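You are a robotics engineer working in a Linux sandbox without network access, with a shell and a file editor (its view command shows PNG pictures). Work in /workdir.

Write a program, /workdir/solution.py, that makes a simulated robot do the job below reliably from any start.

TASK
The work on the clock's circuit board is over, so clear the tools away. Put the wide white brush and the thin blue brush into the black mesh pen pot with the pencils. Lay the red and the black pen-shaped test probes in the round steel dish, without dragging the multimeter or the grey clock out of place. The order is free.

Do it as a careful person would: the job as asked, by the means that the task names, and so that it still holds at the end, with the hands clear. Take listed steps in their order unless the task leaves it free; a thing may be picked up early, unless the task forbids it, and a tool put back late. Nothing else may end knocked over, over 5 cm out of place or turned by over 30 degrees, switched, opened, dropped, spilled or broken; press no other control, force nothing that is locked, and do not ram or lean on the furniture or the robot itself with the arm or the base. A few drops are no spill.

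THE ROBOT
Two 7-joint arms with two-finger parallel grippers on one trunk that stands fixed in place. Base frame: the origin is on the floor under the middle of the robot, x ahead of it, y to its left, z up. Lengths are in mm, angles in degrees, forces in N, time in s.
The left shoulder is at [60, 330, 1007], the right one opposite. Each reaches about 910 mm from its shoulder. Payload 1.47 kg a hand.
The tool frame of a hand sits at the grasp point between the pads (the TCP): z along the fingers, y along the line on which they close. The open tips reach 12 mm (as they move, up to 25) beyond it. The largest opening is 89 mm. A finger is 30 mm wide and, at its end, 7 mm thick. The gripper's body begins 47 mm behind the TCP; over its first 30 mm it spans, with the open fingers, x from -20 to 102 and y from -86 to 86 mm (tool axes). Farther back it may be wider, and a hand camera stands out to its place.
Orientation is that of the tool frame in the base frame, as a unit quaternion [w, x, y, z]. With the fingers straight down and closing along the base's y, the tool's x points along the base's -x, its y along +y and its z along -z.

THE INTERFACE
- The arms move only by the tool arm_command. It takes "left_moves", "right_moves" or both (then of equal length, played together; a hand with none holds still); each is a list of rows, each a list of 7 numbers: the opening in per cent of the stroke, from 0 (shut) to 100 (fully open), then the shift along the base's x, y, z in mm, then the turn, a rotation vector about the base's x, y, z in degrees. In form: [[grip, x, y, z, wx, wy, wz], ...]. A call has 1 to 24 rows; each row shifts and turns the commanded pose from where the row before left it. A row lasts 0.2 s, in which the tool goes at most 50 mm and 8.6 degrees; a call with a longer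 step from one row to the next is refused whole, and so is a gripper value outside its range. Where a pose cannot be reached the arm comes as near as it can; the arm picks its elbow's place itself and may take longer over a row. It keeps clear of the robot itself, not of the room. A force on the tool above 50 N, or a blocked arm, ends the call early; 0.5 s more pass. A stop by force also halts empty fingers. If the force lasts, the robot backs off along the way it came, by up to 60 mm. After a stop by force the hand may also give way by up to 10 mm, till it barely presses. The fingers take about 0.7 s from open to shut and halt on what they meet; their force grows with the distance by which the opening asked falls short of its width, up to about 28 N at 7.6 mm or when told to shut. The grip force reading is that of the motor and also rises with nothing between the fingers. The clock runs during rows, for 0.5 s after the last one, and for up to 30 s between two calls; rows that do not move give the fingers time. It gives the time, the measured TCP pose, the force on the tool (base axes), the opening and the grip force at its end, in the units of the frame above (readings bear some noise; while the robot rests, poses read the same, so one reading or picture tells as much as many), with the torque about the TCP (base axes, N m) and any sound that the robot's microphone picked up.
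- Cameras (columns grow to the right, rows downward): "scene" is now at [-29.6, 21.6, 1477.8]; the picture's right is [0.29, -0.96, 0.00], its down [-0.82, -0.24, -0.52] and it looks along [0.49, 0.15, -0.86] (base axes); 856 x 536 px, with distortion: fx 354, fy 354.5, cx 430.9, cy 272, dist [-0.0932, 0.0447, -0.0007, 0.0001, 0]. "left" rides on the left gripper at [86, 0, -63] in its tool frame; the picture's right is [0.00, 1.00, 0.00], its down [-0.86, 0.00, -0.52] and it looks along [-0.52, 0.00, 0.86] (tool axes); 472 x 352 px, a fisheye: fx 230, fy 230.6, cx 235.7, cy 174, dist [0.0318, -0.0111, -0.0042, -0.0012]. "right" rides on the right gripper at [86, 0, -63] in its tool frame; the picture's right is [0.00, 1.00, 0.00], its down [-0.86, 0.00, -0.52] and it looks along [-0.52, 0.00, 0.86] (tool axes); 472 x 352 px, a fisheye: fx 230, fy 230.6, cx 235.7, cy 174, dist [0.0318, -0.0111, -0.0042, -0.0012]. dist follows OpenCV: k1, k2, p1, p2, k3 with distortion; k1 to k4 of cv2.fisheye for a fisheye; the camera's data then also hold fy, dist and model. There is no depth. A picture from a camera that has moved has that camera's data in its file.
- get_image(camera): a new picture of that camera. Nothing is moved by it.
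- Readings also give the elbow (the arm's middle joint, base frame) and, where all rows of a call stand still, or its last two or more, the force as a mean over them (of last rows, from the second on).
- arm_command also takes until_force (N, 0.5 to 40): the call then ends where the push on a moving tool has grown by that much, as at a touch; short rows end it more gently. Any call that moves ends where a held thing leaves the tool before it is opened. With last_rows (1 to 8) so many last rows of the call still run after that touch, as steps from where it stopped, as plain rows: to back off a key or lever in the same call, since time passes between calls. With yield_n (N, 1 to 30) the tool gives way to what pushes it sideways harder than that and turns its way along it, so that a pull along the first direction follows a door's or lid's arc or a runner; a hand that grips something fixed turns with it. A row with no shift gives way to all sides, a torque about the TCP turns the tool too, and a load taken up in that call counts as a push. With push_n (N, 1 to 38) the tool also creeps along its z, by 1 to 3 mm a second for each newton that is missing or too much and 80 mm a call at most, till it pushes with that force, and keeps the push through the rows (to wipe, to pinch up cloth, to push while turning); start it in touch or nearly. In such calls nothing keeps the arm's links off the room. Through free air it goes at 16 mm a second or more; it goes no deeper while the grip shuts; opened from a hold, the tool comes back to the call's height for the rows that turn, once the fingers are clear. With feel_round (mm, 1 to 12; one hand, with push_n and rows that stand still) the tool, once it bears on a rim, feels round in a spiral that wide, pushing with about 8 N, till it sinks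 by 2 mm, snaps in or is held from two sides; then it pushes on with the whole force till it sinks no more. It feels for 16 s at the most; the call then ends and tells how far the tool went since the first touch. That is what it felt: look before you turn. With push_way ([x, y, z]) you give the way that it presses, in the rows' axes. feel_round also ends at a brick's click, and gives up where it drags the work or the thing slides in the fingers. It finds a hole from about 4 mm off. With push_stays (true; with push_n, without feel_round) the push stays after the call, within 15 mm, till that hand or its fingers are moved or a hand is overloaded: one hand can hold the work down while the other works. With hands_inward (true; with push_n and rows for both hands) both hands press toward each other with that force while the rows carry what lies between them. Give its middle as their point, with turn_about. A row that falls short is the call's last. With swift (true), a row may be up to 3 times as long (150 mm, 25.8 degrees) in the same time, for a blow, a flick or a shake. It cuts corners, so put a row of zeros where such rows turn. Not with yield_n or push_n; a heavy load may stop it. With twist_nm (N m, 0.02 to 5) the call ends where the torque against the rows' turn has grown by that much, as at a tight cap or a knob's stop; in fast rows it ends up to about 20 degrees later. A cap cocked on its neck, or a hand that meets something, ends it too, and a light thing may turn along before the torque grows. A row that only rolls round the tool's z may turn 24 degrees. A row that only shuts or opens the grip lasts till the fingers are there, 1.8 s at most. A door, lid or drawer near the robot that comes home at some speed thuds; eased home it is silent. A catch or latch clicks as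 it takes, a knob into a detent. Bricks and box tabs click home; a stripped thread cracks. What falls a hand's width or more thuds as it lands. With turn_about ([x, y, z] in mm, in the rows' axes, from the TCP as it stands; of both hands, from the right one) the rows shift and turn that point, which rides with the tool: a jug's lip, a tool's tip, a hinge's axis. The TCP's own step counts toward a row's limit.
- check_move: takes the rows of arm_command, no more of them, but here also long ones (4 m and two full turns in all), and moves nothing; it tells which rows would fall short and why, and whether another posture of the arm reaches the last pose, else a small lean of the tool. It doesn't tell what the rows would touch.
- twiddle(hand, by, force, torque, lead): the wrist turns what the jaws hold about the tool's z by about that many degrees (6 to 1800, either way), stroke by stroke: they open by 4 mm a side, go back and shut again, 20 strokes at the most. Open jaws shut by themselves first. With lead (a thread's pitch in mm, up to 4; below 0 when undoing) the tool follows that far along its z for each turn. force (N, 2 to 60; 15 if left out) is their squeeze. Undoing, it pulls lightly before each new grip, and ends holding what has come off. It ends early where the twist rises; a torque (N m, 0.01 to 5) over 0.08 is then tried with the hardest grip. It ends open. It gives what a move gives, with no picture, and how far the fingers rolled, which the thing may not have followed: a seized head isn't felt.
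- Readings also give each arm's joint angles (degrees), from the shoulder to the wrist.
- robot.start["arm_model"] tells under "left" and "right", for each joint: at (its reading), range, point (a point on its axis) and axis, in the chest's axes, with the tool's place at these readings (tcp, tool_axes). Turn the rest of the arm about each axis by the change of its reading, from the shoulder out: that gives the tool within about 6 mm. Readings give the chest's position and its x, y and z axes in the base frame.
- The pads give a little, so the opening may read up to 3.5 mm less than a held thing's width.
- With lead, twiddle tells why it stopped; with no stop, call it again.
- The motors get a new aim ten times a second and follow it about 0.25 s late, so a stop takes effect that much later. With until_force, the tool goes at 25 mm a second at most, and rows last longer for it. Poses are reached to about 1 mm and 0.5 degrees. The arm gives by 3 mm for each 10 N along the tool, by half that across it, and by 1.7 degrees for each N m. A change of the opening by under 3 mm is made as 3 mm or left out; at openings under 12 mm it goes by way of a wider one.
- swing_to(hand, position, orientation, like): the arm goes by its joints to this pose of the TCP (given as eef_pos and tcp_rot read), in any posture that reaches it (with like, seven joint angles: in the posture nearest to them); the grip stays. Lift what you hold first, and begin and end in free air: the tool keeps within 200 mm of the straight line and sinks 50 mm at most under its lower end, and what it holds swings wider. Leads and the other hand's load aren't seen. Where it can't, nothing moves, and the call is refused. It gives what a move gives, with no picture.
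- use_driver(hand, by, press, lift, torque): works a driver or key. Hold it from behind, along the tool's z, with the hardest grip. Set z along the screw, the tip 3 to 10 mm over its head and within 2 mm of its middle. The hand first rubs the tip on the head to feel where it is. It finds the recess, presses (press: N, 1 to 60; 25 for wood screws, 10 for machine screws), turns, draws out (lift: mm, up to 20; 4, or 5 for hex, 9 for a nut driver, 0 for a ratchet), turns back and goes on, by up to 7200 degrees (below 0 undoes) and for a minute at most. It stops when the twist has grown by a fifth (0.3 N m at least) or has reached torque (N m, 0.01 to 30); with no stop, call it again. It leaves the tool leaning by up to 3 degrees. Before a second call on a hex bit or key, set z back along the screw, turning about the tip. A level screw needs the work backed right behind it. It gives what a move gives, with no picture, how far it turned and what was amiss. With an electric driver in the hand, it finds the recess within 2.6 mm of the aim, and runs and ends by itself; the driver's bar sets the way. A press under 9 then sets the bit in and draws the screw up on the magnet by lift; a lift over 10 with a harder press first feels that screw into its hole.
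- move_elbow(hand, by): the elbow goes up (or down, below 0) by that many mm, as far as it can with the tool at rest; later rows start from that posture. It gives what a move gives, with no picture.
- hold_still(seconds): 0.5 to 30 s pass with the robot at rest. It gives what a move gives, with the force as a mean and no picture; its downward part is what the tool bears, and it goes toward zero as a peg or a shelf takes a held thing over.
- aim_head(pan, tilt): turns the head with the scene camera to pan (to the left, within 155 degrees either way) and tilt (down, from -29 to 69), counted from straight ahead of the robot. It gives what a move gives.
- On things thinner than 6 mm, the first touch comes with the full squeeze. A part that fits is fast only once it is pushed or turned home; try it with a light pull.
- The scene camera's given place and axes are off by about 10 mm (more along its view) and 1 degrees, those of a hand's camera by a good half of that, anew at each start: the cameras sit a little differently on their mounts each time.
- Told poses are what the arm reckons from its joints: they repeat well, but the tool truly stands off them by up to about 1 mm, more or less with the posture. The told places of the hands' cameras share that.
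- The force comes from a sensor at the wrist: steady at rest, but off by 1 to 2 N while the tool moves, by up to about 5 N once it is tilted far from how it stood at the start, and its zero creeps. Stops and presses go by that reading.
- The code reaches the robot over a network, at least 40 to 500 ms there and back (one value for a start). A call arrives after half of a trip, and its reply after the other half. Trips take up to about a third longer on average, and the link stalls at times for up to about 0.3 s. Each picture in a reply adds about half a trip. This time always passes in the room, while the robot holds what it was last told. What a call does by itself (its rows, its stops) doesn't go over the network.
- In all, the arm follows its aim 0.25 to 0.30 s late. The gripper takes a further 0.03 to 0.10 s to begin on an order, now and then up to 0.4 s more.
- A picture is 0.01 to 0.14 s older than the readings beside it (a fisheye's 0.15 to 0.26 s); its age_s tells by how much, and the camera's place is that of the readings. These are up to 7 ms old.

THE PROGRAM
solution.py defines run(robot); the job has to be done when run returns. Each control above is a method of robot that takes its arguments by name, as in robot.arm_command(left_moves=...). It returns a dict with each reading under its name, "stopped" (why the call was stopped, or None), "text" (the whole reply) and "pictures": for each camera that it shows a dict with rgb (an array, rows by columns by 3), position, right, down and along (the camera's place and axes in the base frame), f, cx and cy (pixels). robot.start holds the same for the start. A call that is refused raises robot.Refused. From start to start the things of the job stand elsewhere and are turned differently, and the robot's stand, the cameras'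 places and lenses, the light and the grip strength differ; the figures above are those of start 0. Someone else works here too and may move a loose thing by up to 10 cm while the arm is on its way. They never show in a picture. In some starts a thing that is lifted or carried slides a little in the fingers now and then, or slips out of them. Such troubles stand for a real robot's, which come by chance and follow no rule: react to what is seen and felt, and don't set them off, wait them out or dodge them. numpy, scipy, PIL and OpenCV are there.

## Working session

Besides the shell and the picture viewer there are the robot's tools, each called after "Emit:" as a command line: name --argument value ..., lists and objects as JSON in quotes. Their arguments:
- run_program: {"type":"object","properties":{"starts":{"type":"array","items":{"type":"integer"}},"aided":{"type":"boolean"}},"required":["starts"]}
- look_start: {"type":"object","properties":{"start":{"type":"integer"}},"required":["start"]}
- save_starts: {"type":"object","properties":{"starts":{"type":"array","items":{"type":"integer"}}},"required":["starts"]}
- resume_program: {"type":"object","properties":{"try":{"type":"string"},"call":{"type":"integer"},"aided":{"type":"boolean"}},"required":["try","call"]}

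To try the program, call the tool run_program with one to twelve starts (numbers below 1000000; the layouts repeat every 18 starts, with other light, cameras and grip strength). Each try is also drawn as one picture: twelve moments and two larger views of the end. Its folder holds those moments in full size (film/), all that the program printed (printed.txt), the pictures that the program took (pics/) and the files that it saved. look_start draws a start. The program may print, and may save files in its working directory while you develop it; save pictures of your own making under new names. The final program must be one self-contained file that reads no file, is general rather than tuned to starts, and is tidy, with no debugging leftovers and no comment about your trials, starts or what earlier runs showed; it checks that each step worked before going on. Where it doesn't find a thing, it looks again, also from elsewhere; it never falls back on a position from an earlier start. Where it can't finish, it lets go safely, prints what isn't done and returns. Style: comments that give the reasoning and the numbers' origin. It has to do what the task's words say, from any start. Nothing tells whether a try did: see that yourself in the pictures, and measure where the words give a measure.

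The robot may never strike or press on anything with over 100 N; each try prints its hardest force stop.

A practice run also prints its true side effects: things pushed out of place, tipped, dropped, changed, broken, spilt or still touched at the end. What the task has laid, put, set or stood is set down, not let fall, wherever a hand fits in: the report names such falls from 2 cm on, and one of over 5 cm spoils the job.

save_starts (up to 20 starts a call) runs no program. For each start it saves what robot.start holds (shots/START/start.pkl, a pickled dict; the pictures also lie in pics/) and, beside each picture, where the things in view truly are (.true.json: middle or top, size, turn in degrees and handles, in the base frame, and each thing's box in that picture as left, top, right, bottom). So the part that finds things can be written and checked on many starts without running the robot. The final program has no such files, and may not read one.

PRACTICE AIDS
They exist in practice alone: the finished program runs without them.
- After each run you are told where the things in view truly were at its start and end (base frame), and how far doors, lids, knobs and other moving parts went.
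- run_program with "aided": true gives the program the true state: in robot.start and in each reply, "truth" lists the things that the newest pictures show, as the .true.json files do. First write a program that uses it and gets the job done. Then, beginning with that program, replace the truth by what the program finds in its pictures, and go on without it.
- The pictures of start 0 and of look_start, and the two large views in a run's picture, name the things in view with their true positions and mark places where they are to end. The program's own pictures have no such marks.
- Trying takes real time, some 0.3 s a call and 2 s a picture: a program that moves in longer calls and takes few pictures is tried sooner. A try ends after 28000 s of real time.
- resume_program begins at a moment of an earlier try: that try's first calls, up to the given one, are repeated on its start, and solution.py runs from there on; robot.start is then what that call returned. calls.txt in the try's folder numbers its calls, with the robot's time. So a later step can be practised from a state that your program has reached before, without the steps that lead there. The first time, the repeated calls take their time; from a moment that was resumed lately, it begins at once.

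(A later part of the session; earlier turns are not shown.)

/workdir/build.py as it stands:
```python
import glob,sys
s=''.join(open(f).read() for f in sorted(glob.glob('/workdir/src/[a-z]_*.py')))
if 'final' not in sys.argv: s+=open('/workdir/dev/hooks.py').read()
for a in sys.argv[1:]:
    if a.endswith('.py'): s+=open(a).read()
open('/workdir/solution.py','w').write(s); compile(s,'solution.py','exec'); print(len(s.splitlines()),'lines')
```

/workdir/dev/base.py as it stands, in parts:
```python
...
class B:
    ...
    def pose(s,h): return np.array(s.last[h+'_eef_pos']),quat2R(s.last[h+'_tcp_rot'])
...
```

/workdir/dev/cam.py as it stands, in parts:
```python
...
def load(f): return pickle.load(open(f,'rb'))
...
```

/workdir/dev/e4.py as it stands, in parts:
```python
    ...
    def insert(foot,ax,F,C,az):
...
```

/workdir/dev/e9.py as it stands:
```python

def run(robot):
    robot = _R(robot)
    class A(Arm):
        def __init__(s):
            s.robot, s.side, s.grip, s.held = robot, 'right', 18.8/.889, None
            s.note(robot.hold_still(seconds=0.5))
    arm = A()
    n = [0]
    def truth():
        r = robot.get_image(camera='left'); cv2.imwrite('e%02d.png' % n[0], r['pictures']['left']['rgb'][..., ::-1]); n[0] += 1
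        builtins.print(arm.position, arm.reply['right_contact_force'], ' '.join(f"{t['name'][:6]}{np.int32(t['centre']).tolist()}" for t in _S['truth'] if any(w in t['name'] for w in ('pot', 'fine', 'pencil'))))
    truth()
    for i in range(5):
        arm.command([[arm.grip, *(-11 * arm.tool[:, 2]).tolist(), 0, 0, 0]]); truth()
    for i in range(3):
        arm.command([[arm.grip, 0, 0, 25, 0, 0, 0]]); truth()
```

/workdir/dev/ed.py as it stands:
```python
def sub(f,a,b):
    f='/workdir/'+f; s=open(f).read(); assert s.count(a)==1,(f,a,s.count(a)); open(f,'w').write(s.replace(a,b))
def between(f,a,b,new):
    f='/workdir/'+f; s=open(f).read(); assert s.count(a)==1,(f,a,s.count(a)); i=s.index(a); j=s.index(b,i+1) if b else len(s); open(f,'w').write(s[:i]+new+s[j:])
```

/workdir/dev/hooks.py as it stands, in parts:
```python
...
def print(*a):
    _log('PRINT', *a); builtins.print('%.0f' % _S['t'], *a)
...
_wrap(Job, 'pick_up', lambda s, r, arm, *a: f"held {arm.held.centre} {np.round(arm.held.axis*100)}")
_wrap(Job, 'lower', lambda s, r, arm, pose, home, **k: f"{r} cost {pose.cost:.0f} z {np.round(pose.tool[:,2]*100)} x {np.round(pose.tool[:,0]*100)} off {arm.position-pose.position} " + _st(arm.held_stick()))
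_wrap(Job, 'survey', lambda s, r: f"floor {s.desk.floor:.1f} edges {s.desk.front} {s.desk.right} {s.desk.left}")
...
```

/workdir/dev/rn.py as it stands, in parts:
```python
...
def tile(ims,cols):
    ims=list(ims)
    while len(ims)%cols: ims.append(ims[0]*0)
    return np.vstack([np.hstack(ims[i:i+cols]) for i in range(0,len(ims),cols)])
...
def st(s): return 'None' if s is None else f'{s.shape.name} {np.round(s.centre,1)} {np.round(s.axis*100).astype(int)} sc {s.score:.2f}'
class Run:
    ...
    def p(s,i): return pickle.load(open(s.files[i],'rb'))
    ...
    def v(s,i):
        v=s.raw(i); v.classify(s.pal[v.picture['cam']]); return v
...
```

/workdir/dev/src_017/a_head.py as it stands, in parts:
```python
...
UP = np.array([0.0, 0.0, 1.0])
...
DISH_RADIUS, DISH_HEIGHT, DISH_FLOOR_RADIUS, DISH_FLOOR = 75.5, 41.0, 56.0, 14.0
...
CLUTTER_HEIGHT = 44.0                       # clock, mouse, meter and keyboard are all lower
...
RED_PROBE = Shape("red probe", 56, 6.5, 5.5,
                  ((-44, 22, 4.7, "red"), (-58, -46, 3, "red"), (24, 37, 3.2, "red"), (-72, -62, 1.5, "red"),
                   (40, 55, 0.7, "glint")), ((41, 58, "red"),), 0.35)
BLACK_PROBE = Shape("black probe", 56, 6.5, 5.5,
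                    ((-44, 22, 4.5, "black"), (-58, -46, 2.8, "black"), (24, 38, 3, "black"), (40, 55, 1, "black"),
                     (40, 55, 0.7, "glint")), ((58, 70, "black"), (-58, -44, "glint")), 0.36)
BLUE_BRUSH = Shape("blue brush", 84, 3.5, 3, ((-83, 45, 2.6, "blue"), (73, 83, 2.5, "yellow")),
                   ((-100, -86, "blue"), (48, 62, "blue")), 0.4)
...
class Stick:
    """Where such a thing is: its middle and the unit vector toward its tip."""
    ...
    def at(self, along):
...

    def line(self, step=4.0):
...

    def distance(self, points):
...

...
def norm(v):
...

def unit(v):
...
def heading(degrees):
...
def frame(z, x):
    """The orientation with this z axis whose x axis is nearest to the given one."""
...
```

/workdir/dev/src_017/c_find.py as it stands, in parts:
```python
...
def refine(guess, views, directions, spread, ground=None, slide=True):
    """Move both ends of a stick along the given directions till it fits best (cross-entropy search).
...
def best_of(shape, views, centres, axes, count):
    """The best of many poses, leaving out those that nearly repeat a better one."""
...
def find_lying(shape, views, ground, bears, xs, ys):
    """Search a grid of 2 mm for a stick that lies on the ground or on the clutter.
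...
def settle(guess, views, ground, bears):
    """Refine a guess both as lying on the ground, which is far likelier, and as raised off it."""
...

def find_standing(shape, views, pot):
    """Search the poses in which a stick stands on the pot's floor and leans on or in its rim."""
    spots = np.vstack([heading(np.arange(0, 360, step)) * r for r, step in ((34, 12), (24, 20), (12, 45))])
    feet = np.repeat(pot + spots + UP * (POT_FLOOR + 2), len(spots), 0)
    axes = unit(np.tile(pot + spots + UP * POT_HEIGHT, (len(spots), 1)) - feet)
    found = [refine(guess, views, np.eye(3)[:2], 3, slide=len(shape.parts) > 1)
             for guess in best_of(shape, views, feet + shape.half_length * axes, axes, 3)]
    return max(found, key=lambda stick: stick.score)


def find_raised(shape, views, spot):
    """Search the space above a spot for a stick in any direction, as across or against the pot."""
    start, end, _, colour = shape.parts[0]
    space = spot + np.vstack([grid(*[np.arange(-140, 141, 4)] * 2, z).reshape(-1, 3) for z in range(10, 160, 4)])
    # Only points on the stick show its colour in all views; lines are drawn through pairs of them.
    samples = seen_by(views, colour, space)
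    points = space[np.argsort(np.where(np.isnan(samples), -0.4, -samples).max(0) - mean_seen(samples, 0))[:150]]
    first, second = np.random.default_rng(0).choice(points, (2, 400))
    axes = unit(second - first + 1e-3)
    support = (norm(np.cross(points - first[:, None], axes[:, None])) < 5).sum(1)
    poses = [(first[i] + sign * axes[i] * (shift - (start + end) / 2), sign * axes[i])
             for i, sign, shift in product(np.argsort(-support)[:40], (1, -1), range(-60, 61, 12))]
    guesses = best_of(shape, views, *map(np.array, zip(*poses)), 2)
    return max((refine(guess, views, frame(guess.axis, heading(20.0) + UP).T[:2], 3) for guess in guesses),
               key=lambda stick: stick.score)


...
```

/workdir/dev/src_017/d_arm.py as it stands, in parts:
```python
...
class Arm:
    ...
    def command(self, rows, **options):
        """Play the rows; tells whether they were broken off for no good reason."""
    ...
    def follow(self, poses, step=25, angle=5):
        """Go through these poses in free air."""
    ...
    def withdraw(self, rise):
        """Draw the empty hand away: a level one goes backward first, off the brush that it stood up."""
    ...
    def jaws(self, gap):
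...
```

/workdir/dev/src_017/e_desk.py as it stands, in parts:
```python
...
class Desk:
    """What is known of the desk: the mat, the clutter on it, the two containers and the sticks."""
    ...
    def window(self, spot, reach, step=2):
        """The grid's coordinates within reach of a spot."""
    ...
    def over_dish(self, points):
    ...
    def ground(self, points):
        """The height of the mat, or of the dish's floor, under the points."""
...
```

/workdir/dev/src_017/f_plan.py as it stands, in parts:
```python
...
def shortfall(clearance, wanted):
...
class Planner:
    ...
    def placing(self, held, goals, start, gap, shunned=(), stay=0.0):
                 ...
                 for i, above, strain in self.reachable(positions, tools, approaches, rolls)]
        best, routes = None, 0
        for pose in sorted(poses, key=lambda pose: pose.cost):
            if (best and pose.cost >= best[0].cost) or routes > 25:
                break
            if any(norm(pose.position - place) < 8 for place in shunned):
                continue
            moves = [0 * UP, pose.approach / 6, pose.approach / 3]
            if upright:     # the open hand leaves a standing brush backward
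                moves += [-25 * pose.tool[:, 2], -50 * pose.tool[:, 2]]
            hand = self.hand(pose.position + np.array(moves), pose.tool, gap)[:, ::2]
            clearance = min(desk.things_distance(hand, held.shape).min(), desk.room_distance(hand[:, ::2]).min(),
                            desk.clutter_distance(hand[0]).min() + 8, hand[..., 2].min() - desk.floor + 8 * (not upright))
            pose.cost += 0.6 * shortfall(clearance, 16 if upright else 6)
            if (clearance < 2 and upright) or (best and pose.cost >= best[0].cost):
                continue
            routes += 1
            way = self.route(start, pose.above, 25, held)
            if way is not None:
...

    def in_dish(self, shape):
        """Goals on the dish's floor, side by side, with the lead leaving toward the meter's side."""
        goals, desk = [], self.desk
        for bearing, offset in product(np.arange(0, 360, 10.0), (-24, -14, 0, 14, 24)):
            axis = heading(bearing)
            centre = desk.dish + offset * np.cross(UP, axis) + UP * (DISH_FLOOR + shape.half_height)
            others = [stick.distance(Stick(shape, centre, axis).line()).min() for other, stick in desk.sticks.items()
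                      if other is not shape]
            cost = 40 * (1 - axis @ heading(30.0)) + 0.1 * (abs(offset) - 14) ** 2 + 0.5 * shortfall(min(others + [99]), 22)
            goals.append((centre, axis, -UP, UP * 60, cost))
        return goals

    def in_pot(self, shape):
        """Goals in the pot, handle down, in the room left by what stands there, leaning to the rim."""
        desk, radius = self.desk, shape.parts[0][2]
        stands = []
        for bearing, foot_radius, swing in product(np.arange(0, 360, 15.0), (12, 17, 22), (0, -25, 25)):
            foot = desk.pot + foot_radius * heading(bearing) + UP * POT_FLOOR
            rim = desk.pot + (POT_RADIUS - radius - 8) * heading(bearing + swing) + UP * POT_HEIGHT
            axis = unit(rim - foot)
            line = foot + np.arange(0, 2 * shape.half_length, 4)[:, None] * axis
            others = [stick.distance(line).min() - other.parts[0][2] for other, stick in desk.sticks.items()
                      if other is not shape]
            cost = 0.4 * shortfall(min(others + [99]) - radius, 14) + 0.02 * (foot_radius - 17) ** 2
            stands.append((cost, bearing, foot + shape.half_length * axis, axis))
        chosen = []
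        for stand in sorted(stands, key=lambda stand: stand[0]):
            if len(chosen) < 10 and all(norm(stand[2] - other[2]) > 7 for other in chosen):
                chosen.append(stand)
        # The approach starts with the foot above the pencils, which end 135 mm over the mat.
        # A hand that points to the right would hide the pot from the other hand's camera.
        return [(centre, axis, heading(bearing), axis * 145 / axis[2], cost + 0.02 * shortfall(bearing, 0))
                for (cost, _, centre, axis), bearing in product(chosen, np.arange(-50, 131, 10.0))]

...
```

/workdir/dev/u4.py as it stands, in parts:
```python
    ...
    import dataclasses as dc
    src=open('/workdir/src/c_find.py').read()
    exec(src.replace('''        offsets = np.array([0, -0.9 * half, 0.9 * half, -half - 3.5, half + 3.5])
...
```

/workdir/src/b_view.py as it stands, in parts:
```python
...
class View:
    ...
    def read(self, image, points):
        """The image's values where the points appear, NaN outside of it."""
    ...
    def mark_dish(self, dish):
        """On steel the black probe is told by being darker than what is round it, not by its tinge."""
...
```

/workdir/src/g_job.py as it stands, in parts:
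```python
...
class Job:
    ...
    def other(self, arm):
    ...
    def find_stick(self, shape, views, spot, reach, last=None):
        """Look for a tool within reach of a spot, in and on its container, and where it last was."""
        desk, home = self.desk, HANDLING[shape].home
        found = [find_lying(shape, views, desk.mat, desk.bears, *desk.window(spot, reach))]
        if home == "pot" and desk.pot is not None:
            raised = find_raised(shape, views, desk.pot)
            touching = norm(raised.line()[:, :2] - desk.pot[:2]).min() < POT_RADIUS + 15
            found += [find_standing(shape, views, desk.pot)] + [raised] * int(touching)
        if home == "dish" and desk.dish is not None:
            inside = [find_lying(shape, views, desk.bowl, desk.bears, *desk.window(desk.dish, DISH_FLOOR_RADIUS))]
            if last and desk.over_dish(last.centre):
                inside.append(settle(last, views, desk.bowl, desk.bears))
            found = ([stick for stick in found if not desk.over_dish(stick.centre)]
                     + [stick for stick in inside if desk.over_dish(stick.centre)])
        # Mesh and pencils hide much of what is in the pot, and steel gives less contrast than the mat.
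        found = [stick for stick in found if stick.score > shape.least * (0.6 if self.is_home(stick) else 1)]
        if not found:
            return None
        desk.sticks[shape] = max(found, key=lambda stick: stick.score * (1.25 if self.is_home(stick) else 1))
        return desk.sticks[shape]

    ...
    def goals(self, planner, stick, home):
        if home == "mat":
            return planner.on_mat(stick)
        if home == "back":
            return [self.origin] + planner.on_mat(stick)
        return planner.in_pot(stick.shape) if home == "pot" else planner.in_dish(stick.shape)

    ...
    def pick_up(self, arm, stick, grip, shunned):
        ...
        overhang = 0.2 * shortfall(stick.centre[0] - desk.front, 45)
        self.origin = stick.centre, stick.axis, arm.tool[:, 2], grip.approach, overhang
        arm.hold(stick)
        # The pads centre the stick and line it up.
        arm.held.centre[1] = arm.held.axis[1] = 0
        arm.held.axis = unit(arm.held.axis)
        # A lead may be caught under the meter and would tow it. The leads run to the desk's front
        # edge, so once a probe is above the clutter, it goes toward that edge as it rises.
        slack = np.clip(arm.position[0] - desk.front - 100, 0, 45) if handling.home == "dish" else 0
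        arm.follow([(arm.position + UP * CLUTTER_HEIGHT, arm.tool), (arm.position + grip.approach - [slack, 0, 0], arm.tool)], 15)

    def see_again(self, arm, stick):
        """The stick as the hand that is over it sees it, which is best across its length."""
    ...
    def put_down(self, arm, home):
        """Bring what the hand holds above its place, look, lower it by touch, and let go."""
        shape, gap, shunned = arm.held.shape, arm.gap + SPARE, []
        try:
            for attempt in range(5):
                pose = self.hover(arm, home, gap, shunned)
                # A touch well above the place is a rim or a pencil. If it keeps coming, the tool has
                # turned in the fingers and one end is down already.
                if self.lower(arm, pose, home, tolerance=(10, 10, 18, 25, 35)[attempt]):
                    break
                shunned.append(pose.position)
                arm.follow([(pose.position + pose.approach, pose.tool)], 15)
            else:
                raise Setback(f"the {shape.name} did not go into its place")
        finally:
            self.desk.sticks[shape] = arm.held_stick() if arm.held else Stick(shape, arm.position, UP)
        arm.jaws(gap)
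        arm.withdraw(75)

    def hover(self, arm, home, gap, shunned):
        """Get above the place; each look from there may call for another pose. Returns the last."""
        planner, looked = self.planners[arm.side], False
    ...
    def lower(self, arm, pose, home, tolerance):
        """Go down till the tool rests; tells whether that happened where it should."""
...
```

Emit:
resume_program --try "017_start45" --call 203 --aided true

```text
start 45: the program ran to its end; ended at 411 s after 18 calls; force stops 0; side effects: none; picture: runs/018_start45/film.png
truly, at the start (base frame, mm): flat brush middle [629.0, 106.0, 774.0], turned 171.0 degrees; pen pot middle [540.0, -181.0, 802.0], turned 113.0 degrees; fine brush middle [630.0, -171.0, 756.0], turned -103.0 degrees; test probe middle [607.0, 271.0, 759.0], turned -88.0 degrees; steel parts dish middle [544.0, 444.0, 774.0], turned 9.0 degrees; test probe middle [656.0, 350.0, 759.0], turned -89.0 degrees; multimeter middle [531.0, 279.0, 766.0], turned -5.0 degrees; alarm clock middle [655.0, 196.0, 772.0], turned -95.0 degrees; short pencil middle [531.0, -172.0, 823.0], turned 113.0 degrees; range dial middle [531.0, 275.0, 783.0], turned to 135.0 degrees (shut 0.0, open 270.0); test lead plug middle [536.0, 240.0, 787.0], turned -5.0 degrees; short pencil middle [549.0, -191.0, 823.0], turned 113.0 degrees; test lead plug middle [535.0, 226.0, 787.0], turned -5.0 degrees; test lead middle [509.0, 245.0, 734.0]; computer mouse middle [597.0, 11.0, 773.0], turned -91.0 degrees; test lead middle [475.0, 349.0, 694.0]
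truly, at the end (base frame, mm): flat brush middle [629.0, 106.0, 774.0], turned 171.0 degrees; pen pot middle [511.0, -191.0, 802.0], turned 96.0 degrees; fine brush middle [496.0, -195.0, 826.0], turned -178.0 degrees; test probe middle [542.0, 458.0, 773.0], turned 31.0 degrees; steel parts dish middle [544.0, 444.0, 774.0], turned 9.0 degrees; test probe middle [556.0, 433.0, 774.0], turned 31.0 degrees; multimeter middle [531.0, 279.0, 766.0], turned -5.0 degrees; alarm clock middle [655.0, 196.0, 772.0], turned -95.0 degrees; short pencil middle [507.0, -179.0, 822.0], turned 99.0 degrees; short pencil middle [518.0, -201.0, 822.0], turned 87.0 degrees; menu mouse button middle [635.0, -6.0, 775.0], slid to -0.0 (shut 0.0, open 1.0); scroll wheel middle [631.0, 10.0, 777.0], turned to -0.0 degrees (shut 0.0, open 360.0); main mouse button middle [636.0, 26.0, 775.0], slid to -0.0 (shut 0.0, open 1.0); keypad enter key middle [718.0, -13.0, 782.0], slid to -0.0 (shut 0.0, open 4.0); keypad period key middle [709.0, 6.0, 782.0], slid to -0.0 (shut 0.0, open 4.0); forward thumb button middle [616.0, 40.0, 774.0], slid to -0.0 (shut 0.0, open 1.0)
truly, parts that move: range dial turns from 0 (shut) to 270 (open) degrees: 135 at the start, 135 to 135 on the way, 135 at the end; menu mouse button slides from 0 (shut) to 1 (open) mm: -0 at the start, -0 to -0 on the way, -0 at the end; main mouse button slides from 0 (shut) to 1 (open) mm: -0 at the start, -0 to -0 on the way, -0 at the end; keypad enter key slides from 0 (shut) to 4 (open) mm: -0 at the start, -0 to -0 on the way, -0 at the end; keypad period key slides from 0 (shut) to 4 (open) mm: -0 at the start, -0 to -0 on the way, -0 at the end; keypad three key slides from 0 (shut) to 4 (open) mm: -0 at the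 start, -0 to -0 on the way, -0 at the end; keypad plus key slides from 0 (shut) to 4 (open) mm: -0 at the start, -0 to -0 on the way, -0 at the end; keypad six key slides from 0 (shut) to 4 (open) mm: -0 at the start, -0 to -0 on the way, -0 at the end
[ 515.6 -212.7  879.8] [0.1, -0.1, -0.4] pen po[541, -181, 802] fine b[528, -189, 826] short [532, -171, 823] short [550, -189, 822]
[ 504.6 -210.8  878.7] [0.2, -0.5, 0.3] pen po[532, -186, 802] fine b[517, -192, 826] short [524, -175, 823] short [539, -195, 822]
[ 494.1 -209.   877.8] [0.3, -0.4, -0.2] pen po[522, -189, 802] fine b[507, -193, 826] short [514, -178, 822] short [529, -199, 822]
[ 483.  -206.4  876.8] [0.1, -0.3, -0.3] pen po[511, -191, 802] fine b[496, -194, 826] short [505, -179, 822] short [517, -201, 822]
[ 472.4 -204.9  876.7] [0.3, -0.3, -0.4] pen po[511, -191, 802] fine b[496, -195, 826] short [506, -179, 822] short [518, -201, 822]
[ 461.4 -202.7  875.6] [-0.2, -0.5, -0.3] pen po[511, -191, 802] fine b[496, -195, 826] short [507, -179, 822] short [518, -201, 822]
[ 461.2 -202.2  900. ] [0.0, -0.4, -0.5] pen po[511, -191, 802] fine b[496, -195, 826] short [507, -179, 822] short [518, -201, 822]
[ 460.8 -203.1  924.9] [-0.1, -0.7, -0.4] pen po[511, -191, 802] fine b[496, -195, 826] short [507, -179, 822] short [518, -201, 822]
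[ 460.8 -202.2  950.3] [0.0, -0.4, -0.5] pen po[511, -191, 802] fine b[496, -195, 826] short [507, -179, 822] short [518, -201, 822]
```

```bash
cd /workdir; python - <<'E'
import cv2,numpy as np
ims=[cv2.resize(cv2.imread(f'/workdir/runs/018_start45/e{i:02d}.png')[70:210,170:320],None,fx=3.2,fy=3.2,interpolation=cv2.INTER_CUBIC) for i in (0,2,4)]
cv2.imwrite('/workdir/v/a.png',(255*(np.hstack(ims)/255)**0.7).astype(np.uint8))
E
```

```text
(no output)
```

View /workdir/v/a.png

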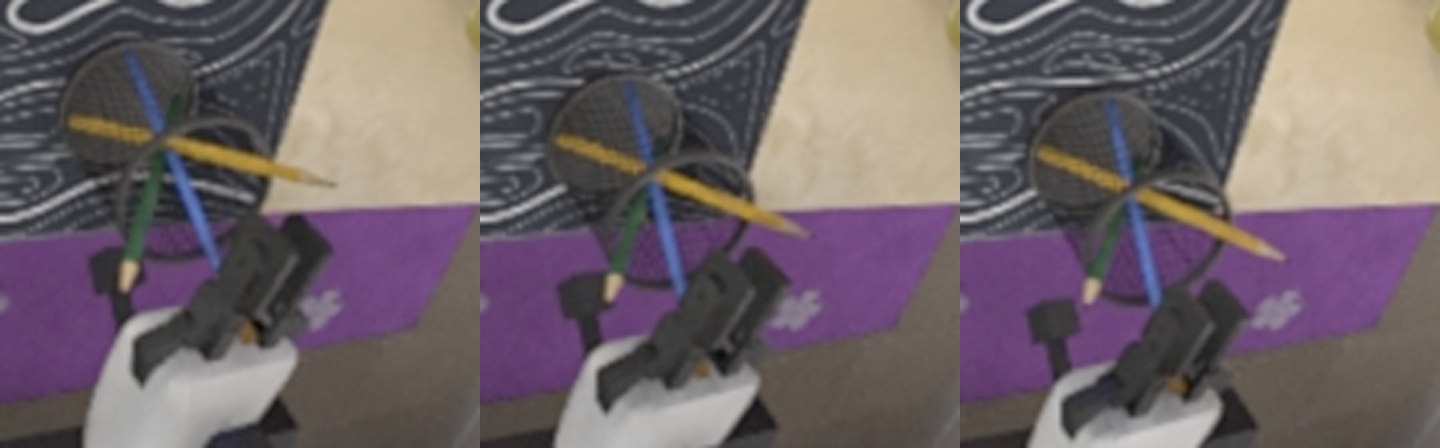

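```bash
cd /workdir; python - <<'E'
s=open('dev/e9.py').read()
i=s.index('    for i in range(5):')
s=s[:i]+'''    for i in range(3):
        arm.command([[arm.grip, -1, -2.4, 15, 0, 0, 0]]); truth()
    for i in range(2):
        arm.command([[arm.grip, *(-27 * arm.tool[:, 2]).tolist(), 0, 0, 0]]); truth()
'''
open('dev/e9.py','w').write(s)
E
python build.py dev/e9.py
```

```text
1727 lines
```

Emit:
resume_program --try "017_start45" --call 203 --aided true

```text
start 45: the program ran to its end; ended at 408 s after 12 calls; force stops 0; side effects: none; picture: runs/019_start45/film.png
truly, at the start (base frame, mm): flat brush middle [629.0, 106.0, 774.0], turned 171.0 degrees; pen pot middle [540.0, -181.0, 802.0], turned 113.0 degrees; fine brush middle [630.0, -171.0, 756.0], turned -103.0 degrees; test probe middle [607.0, 271.0, 759.0], turned -88.0 degrees; steel parts dish middle [544.0, 444.0, 774.0], turned 9.0 degrees; test probe middle [656.0, 350.0, 759.0], turned -89.0 degrees; multimeter middle [531.0, 279.0, 766.0], turned -5.0 degrees; alarm clock middle [655.0, 196.0, 772.0], turned -95.0 degrees; short pencil middle [531.0, -172.0, 823.0], turned 113.0 degrees; range dial middle [531.0, 275.0, 783.0], turned to 135.0 degrees (shut 0.0, open 270.0); test lead plug middle [536.0, 240.0, 787.0], turned -5.0 degrees; short pencil middle [549.0, -191.0, 823.0], turned 113.0 degrees; test lead plug middle [535.0, 226.0, 787.0], turned -5.0 degrees; test lead middle [509.0, 245.0, 734.0]; computer mouse middle [597.0, 11.0, 773.0], turned -91.0 degrees; test lead middle [475.0, 349.0, 694.0]
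truly, at the end (base frame, mm): flat brush middle [629.0, 106.0, 774.0], turned 171.0 degrees; pen pot middle [541.0, -181.0, 802.0], turned 113.0 degrees; fine brush middle [528.0, -189.0, 826.0], turned -162.0 degrees; test probe middle [542.0, 458.0, 773.0], turned 31.0 degrees; steel parts dish middle [544.0, 444.0, 774.0], turned 9.0 degrees; test probe middle [556.0, 433.0, 774.0], turned 31.0 degrees; multimeter middle [531.0, 279.0, 766.0], turned -5.0 degrees; alarm clock middle [655.0, 196.0, 772.0], turned -95.0 degrees; short pencil middle [532.0, -171.0, 823.0], turned 109.0 degrees; short pencil middle [550.0, -189.0, 822.0], turned 107.0 degrees; menu mouse button middle [635.0, -6.0, 775.0], slid to -0.0 (shut 0.0, open 1.0); computer mouse middle [597.0, 11.0, 773.0], turned -91.0 degrees; scroll wheel middle [631.0, 10.0, 777.0], turned to -0.0 degrees (shut 0.0, open 360.0); main mouse button middle [636.0, 26.0, 775.0], slid to -0.0 (shut 0.0, open 1.0); keypad enter key middle [718.0, -13.0, 782.0], slid to -0.0 (shut 0.0, open 4.0); keypad period key middle [709.0, 6.0, 782.0], slid to -0.0 (shut 0.0, open 4.0)
truly, parts that move: range dial turns from 0 (shut) to 270 (open) degrees: 135 at the start, 135 to 135 on the way, 135 at the end; menu mouse button slides from 0 (shut) to 1 (open) mm: -0 at the start, -0 to -0 on the way, -0 at the end; scroll wheel turns from 0 (shut) to 360 (open) degrees: -0 at the start, -0 to -0 on the way, -0 at the end; back thumb button slides from 0 (shut) to 1 (open) mm: -0 at the start, -0 to -0 on the way, -0 at the end; main mouse button slides from 0 (shut) to 1 (open) mm: -0 at the start, -0 to -0 on the way, -0 at the end; keypad enter key slides from 0 (shut) to 4 (open) mm: -0 at the start, -0 to -0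 on the way, -0 at the end; keypad period key slides from 0 (shut) to 4 (open) mm: -0 at the start, -0 to -0 on the way, -0 at the end
[ 515.6 -212.7  879.8] [0.1, -0.1, -0.4] pen po[541, -181, 802] fine b[528, -189, 826] short [532, -171, 823] short [550, -189, 822]
[ 514.2 -215.3  893.9] [-0.2, -0.7, -0.4] pen po[541, -181, 802] fine b[528, -189, 826] short [532, -171, 823] short [550, -189, 822]
[ 512.8 -217.2  909. ] [0.0, -0.2, -0.5] pen po[541, -181, 802] fine b[528, -189, 826] short [532, -171, 823] short [550, -189, 822]
[ 512.1 -220.   924.1] [0.0, -0.6, -0.5] pen po[541, -181, 802] fine b[528, -189, 826] short [532, -171, 823] short [550, -189, 822]
[ 485.6 -214.9  922.3] [0.2, -0.2, -0.6] pen po[541, -181, 802] fine b[528, -189, 826] short [532, -171, 823] short [550, -189, 822]
[ 459.  -210.1  920.1] [0.0, -0.3, -0.2] pen po[541, -181, 802] fine b[528, -189, 826] short [532, -171, 823] short [550, -189, 822]
```

```bash
cd /workdir; sed -n '/def bowl/,$p' src/e_desk.py | tail -32; cat > dev/y7.py <<'E'
exec(open('/workdir/dev/rn.py').read())
# probes in the dish: placed estimate vs. search
for name in sys.argv[1:]:
    R=Run(name); L=R.log.split('\n')
    for k,l in enumerate(L):
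        m=re.search(r'lower True.* (black|red) probe \[([^\]]*)\] \[([^\]]*)\]',l)
        if not m: continue
        shape=BLACK_PROBE if m.group(1)=='black' else RED_PROBE
        ids=[int(re.search(r'look p(\d+)',x).group(1)) for x in L[k:k+40] if 'look p' in x][:3]
        dish=np.array(re.search(r'find_home dish True \[([^\]]*)\]','\n'.join(L[k:])).group(1).split(),float)
        V=[R.v(i) for i in ids]; [v.mark_dish(dish) for v in V]
        d=Desk(R.floor); d.dish=dish; d.heights[:]=0
        last=Stick(shape,np.array(m.group(2).split(),float),unit(np.array(m.group(3).split(),float)))
        a=find_lying(shape,V,d.bowl,d.bears,*d.window(dish,DISH_FLOOR_RADIUS)); b=settle(last,V,d.bowl,d.bears)
        T=[t for t in V[0].picture['truth'] if 'probe' in t['name']]; t=min(T,key=lambda t:norm(np.array(t['centre'])-last.centre))
        err=lambda s:'%.2f/%2.0f/%3.0f'%(s.score,norm(s.centre-t['centre']),np.degrees(np.arccos(np.clip(unit(s.axis*[1,1,0])@heading(float(t['yaw'])),-1,1))))
        print(name[4:],m.group(1),'placed',err(last),'search',err(a),'settled',err(b),flush=True)
E
(python dev/y7.py 017_start3{6,7,8,9} 017_start4{0,1} 016_start29 016_start31 > /tmp/a0 & python dev/y7.py 017_start4{2,3,4,5,8} 016_start3{2,3,4,5} >/tmp/a1; wait); cat /tmp/a0 /tmp/a1
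```

```text
    def bowl(self, points):
        """How high the points of a thing in the dish must be: over its floor, its wall or its rim."""
        radius = norm(points[..., :2] - self.dish[:2])
        return self.floor + np.interp(radius, [DISH_FLOOR_RADIUS, DISH_RADIUS], [DISH_FLOOR, DISH_HEIGHT])

    def over_dish(self, points):
        return self.dish is not None and norm(points[..., :2] - self.dish[:2]) < DISH_RADIUS

    def ground(self, points):
        """The height of the mat, or of the dish's floor, under the points."""
        return self.mat(points) + DISH_FLOOR * self.over_dish(points)

    def cell(self, cells, points):
        """What a map of the desk holds at the points."""
        index = (points[..., :2] - [self.xs[0], self.ys[0]]) / 2
        return map_coordinates(cells, np.moveaxis(index, -1, 0), order=0, mode="nearest")

    def bears(self, shape, centres, axes):
        """Which poses are those of a stick at rest: on the desk, and nowhere near afloat."""
        points = centres[..., None, :] + np.linspace(-1, 1, 15)[:, None] * shape.half_length * axes[..., None, :]
        under = self.floor + self.cell(self.heights, points)
        if self.dish is not None:
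            under = np.where(self.over_dish(points), self.bowl(points), under)
        return ((centres[..., 0] > self.front - 10) & (centres[..., 2] < self.floor + CLUTTER_HEIGHT + shape.half_height + 2)
                & ((points[..., 2] - under).min(-1) < shape.half_height + 12))


start36 black placed 0.00/ 4/  1 search 0.46/ 7/  2 settled 0.46/ 7/  2
start36 red placed 0.00/ 4/  2 search 0.67/ 3/  0 settled 0.67/ 3/  0
start37 black placed 0.00/ 4/  2 search 0.39/ 5/  2 settled 0.39/ 5/  2
start37 red placed 0.00/ 9/  2 search 0.67/ 3/  1 settled 0.67/ 3/  1
start38 black placed 0.00/ 2/  1 search 0.50/ 3/  1 settled 0.50/ 3/  1
start38 red placed 0.00/15/  1 search 0.64/34/180 settled 0.61/ 6/  1
start39 black placed 0.00/ 9/  3 search 0.34/ 6/  2 settled 0.34/ 6/  2
start39 red placed 0.00/ 3/  1 search 0.69/ 5/  0 settled 0.69/ 5/  0
start40 black placed 0.00/ 8/  1 search 0.36/ 2/  1 settled 0.19/36/  1
start40 red placed 0.00/21/ 47 search 0.74/ 1/  1 settled 0.01/23/ 44
start40 red placed 0.00/15/ 15 search 0.73/ 2/  0 settled 0.70/ 2/  1
start41 black placed 0.00/ 3/  2 search 0.44/ 7/  2 settled 0.44/ 7/  2
start41 red placed 0.00/ 5/  2 search 0.71/28/180 settled 0.63/10/  0
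start29 black placed 0.00/ 7/  0 search 0.34/11/174 settled 0.32/ 7/  4
start29 red placed 0.00/ 4/  1 search 0.71/ 5/  1 settled 0.71/ 5/  1
start31 black placed 0.00/ 4/  0 search 0.44/ 5/  2 settled 0.44/ 5/  2
start31 red placed 0.00/ 4/  2 search 0.66/ 5/  0 settled 0.66/ 5/  0
start42 black placed 0.00/ 5/  0 search 0.34/ 6/  1 settled 0.34/ 6/  1
start42 red placed 0.00/ 6/  1 search 0.70/ 4/  0 settled 0.70/ 4/  0
start43 black placed 0.00/ 5/  1 search 0.44/ 7/  2 settled 0.44/ 7/  2
start43 red placed 0.00/10/  2 search 0.68/ 6/  0 settled 0.68/ 6/  0
start44 black placed 0.00/10/  5 search 0.46/ 7/  1 settled 0.46/ 7/  1
start44 red placed 0.00/13/  3 search 0.70/ 5/  0 settled 0.70/ 5/  0
start45 black placed 0.00/ 4/  1 search 0.43/ 6/  1 settled 0.43/ 6/  1
start45 red placed 0.00/ 5/  1 search 0.66/ 3/  0 settled 0.66/ 3/  0
start48 black placed 0.00/ 7/  2 search 0.44/ 6/  1 settled 0.44/ 6/  1
start48 red placed 0.00/ 5/  1 search 0.67/ 8/  0 settled 0.67/ 8/  0
start32 black placed 0.00/ 7/  0 search 0.51/ 4/  1 settled 0.51/ 3/  1
start32 red placed 0.00/ 7/  1 search 0.67/ 7/  2 settled 0.66/ 7/  1
start33 black placed 0.00/ 4/  0 search 0.41/ 3/  3 settled 0.41/ 3/  3
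start33 red placed 0.00/15/  1 search 0.59/35/179 settled 0.58/ 9/  1
start34 black placed 0.00/ 3/  1 search 0.40/ 2/  1 settled 0.40/ 2/  1
start34 red placed 0.00/ 4/  2 search 0.65/ 3/  0 settled 0.65/ 3/  0
start35 black placed 0.00/ 4/  1 search 0.46/ 6/  2 settled 0.46/ 6/  2
start35 red placed 0.00/ 9/  0 search 0.66/ 3/  1 settled 0.66/ 3/  1
```

```bash
cd /workdir; cat > /tmp/e.py <<'E'
import sys; sys.path.insert(0,'/workdir/dev')
from ed import *
# --- finding
sub('src/c_find.py','def find_standing(','''def find_rolled(last, views, ground, bears):
    """Search round the pose in which a stick was let go; that it lies there counts as likelier."""
    across = unit(np.cross(UP, last.axis))
    centres = (last.at(np.arange(-12.0, 13, 4))[:, None] + np.arange(-24.0, 25, 2)[:, None] * across).reshape(-1, 3)
    stick = settle(best_of(last.shape, views, centres, np.tile(last.axis, (len(centres), 1)), 1)[0], views, ground, bears)
    stick.score *= 1.25
    return stick


def find_standing(''')
sub('src/g_job.py','inside.append(settle(last, views, desk.bowl, desk.bears))','inside.append(find_rolled(last, views, desk.bowl, desk.bears))')
sub('src/c_find.py','def find_raised(shape, views, spot):','def find_raised(shape, views, ground, spot):')
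sub('src/c_find.py','''    guesses = best_of(shape, views, *map(np.array, zip(*poses)), 2)
    return max((refine(guess, views, frame(guess.axis, heading(20.0) + UP).T[:2], 3) for guess in guesses),
               key=lambda stick: stick.score)
''','''    centres, axes = map(np.array, zip(*poses))
    sunk = ground(centres) - (centres[:, 2] - shape.half_length * np.abs(axes[:, 2]))
    likely = sunk < max(8, sunk.min() + 1)
    return max((refine(guess, views, frame(guess.axis, heading(20.0) + UP).T[:2], 3, ground)
                for guess in best_of(shape, views, centres[likely], axes[likely], 2)), key=lambda stick: stick.score)
''')
sub('src/g_job.py','find_raised(shape, views, desk.pot)','find_raised(shape, views, desk.mat, desk.pot)')
# --- leaving the pot
sub('src/g_job.py','''        arm.jaws(gap)
        arm.withdraw(75)
''','''        arm.jaws(gap)
        # A brush may topple in behind the pads, and a hand that went straight back would tow the pot.
        arm.follow([(arm.position + 48 * unit(pose.approach), arm.tool)], 12)
        arm.withdraw(30)
''')
sub('src/f_plan.py','''            if upright:     # the open hand leaves a standing brush backward
                moves += [-25 * pose.tool[:, 2], -50 * pose.tool[:, 2]]
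''','''            if upright:     # the open hand leaves a standing brush upward, then backward
                moves += [moves[-1] - 25 * pose.tool[:, 2], moves[-1] - 50 * pose.tool[:, 2]]
''')
# --- the dish
between('src/f_plan.py','    def in_dish(','    def in_pot(','''    def in_dish(self, stick):
        """Goals on the dish's floor, side by side, with the leads leaving toward the desk's front edge.

        The black lead often lies across the red probe and is taken along by it. To spare the meter,
        the red probe gets the side next to it, and a probe that is over the dish is hardly turned.
        """
        goals, desk, shape = [], self.desk, stick.shape
        wanted = unit(stick.axis * [1, 1, 0]) if desk.over_dish(stick.centre) else heading(15.0)
        side = -14 if shape is RED_PROBE else 14
        for bearing, offset in product(np.arange(5, 360, 10.0), (-24, -14, 0, 14, 24)):
            axis, shift = heading(bearing), offset * heading(bearing + 90)
            centre = desk.dish + shift + UP * (DISH_FLOOR + shape.half_height)
            others = [other.distance(Stick(shape, centre, axis).line()).min() for other in desk.sticks.values()
                      if other.shape is not shape]
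            cost = 60 * (1 - axis @ wanted) + 0.05 * (shift[1] - side) ** 2 + 0.5 * shortfall(min(others + [99]), 22)
            goals.append((centre, axis, -UP, UP * 60, cost))
        return goals

''')
sub('src/g_job.py','else planner.in_dish(stick.shape)','else planner.in_dish(stick)')
sub('src/g_job.py','''                # A touch well above the place is a rim or a pencil. If it keeps coming, the tool has
                # turned in the fingers and one end is down already.
                if self.lower(arm, pose, home, tolerance=(10, 10, 18, 25, 35)[attempt]):
''','''                # A touch well above the place is a rim or a pencil. If it keeps coming, the tool has
                # turned in the fingers and one end is down already. In the dish, a probe may as well
                # rest on the other one and on the leads.
                if self.lower(arm, pose, home, max((10, 10, 18, 25, 35)[attempt], 18 * (home == "dish"))):
''')
sub('src/g_job.py','''        slack = np.clip(arm.position[0] - desk.front - 100, 0, 45) if handling.home == "dish" else 0
        arm.follow([(arm.position + UP * CLUTTER_HEIGHT, arm.tool), (arm.position + grip.approach - [slack, 0, 0], arm.tool)], 15)
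''','''        slack = np.clip(arm.position[0] - desk.front - 100, 0, 45) if handling.home == "dish" else 0
        lifts = [UP * CLUTTER_HEIGHT] + [grip.approach - [slack, 0, 0]] * (not desk.over_dish(stick.centre))
        arm.follow([(arm.position + lift, arm.tool) for lift in lifts], 15)
''')
E
python /tmp/e.py; sed -i 's/b=settle(last,V/b=find_rolled(last,V/' dev/y7.py; sed -i 's/pose, home, \*\*k: f"{r} cost/pose, home, *k: f"{r} cost/' dev/hooks.py
python dev/y7.py 017_start38 017_start40 017_start41 016_start29 016_start33
cat > /tmp/t.py <<'E'
exec(open('/workdir/dev/rn.py').read())
R=Run('017_start45'); V=[R.v(i) for i in (44,45,46)]; d=Desk(R.floor); pot=np.array([512.2,-192.6,752.8])
print(st(find_standing(BLUE_BRUSH,V,pot)),st(find_raised(BLUE_BRUSH,V,d.mat,pot)),R.truth(46,'fine'))
E
python /tmp/t.py
```

```text
start38 black placed 0.00/ 2/  1 search 0.50/ 3/  1 settled 0.63/ 3/  1
start38 red placed 0.00/15/  1 search 0.64/34/180 settled 0.77/ 6/  1
start40 black placed 0.00/ 8/  1 search 0.36/ 2/  1 settled 0.45/ 2/  1
start40 red placed 0.00/21/ 47 search 0.74/ 1/  1 settled 0.01/30/ 46
start40 red placed 0.00/15/ 15 search 0.73/ 2/  0 settled 0.89/ 1/  0
start41 black placed 0.00/ 3/  2 search 0.44/ 7/  2 settled 0.55/ 7/  2
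start41 red placed 0.00/ 5/  2 search 0.71/28/180 settled 0.79/10/  0
start29 black placed 0.00/ 7/  0 search 0.34/11/174 settled 0.39/ 6/  3
start29 red placed 0.00/ 4/  1 search 0.71/ 5/  1 settled 0.89/ 5/  1
start33 black placed 0.00/ 4/  0 search 0.41/ 3/  3 settled 0.51/ 3/  3
start33 red placed 0.00/15/  1 search 0.59/35/179 settled 0.72/ 9/  1
blue brush [ 505.2 -204.7  837.2] [-5 15 99] sc 0.34 blue brush [ 506.2 -205.3  825.7] [-44 -40  81] sc 0.62 [{'name': 'fine brush', 'centre': [505.0, -206.0, 826.0], 'size': [168.0, 9.0, 6.0], 'yaw': -137.0, 'tilt': 116, 'foot_top_z': [755.0, 898.0]}]
```

```bash
cd /workdir; python build.py
cat > dev/mv.py <<'E'
# largest displacement of meter, pot, dish, clock seen in the logged truths
import sys,glob,pickle,numpy as np,os
for name in sys.argv[1:]:
  for d in sorted(glob.glob(f'/workdir/runs/{name}*')):
    first={};worst={}
    for f in sorted(glob.glob(d+'/p[0-9]*.pkl')):
        for t in pickle.load(open(f,'rb'))['truth']:
            if any(w in t['name'] for w in('multimeter','pen pot','dish','alarm','computer mouse')):
                c=np.array(t['centre']); first.setdefault(t['name'],(c,t['yaw']))
                worst[t['name']]=max(worst.get(t['name'],(0,0)),(round(np.linalg.norm(c-first[t['name']][0])),round(abs((t['yaw']-first[t['name']][1]+180)%360-180))))
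    L=open(d+'/log.txt').read().split('\n')
    print(os.path.basename(d),[l for l in L if 'END' in l],{k:v for k,v in worst.items() if v[0]>2 or v[1]>3},'lower-fail',sum('lower False' in l for l in L),'picks',sum('pick_up held' in l for l in L))
E
python dev/mv.py 016 017
```

```text
1731 lines
016_start29 ['  465 END real 979'] {'multimeter': (23, 1)} lower-fail 0 picks 4
016_start31 ['  491 END real 943'] {} lower-fail 1 picks 4
016_start32 ['  471 END real 884'] {'multimeter': (5, 1)} lower-fail 0 picks 4
016_start33 ['  588 END real 1054'] {'pen pot': (6, 1)} lower-fail 4 picks 5
016_start34 ['  857 END real 1416'] {} lower-fail 3 picks 9
016_start35 ['  533 END real 976'] {'pen pot': (1, 5)} lower-fail 2 picks 5
017_start36 ['  472 END real 1086'] {} lower-fail 0 picks 4
017_start37 ['  514 END real 1185'] {} lower-fail 3 picks 4
017_start38 ['  668 END real 1509'] {} lower-fail 5 picks 5
017_start39 ['  558 END real 1237'] {} lower-fail 1 picks 5
017_start40 ['  842 END real 2774'] {'steel parts dish': (15, 4), 'multimeter': (127, 28)} lower-fail 11 picks 6
017_start41 ['  472 END real 1062'] {} lower-fail 0 picks 4
017_start42 ['  525 END real 1182'] {} lower-fail 0 picks 4
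017_start43 ['  470 END real 1038'] {} lower-fail 0 picks 4
017_start44 ['  480 END real 1138'] {} lower-fail 2 picks 4
017_start45 ['  572 END real 1191'] {'pen pot': (30, 16)} lower-fail 0 picks 5
017_start46 [' 1327 END real 1968'] {} lower-fail 3 picks 1
017_start48 ['  534 END real 1220'] {} lower-fail 2 picks 5
```

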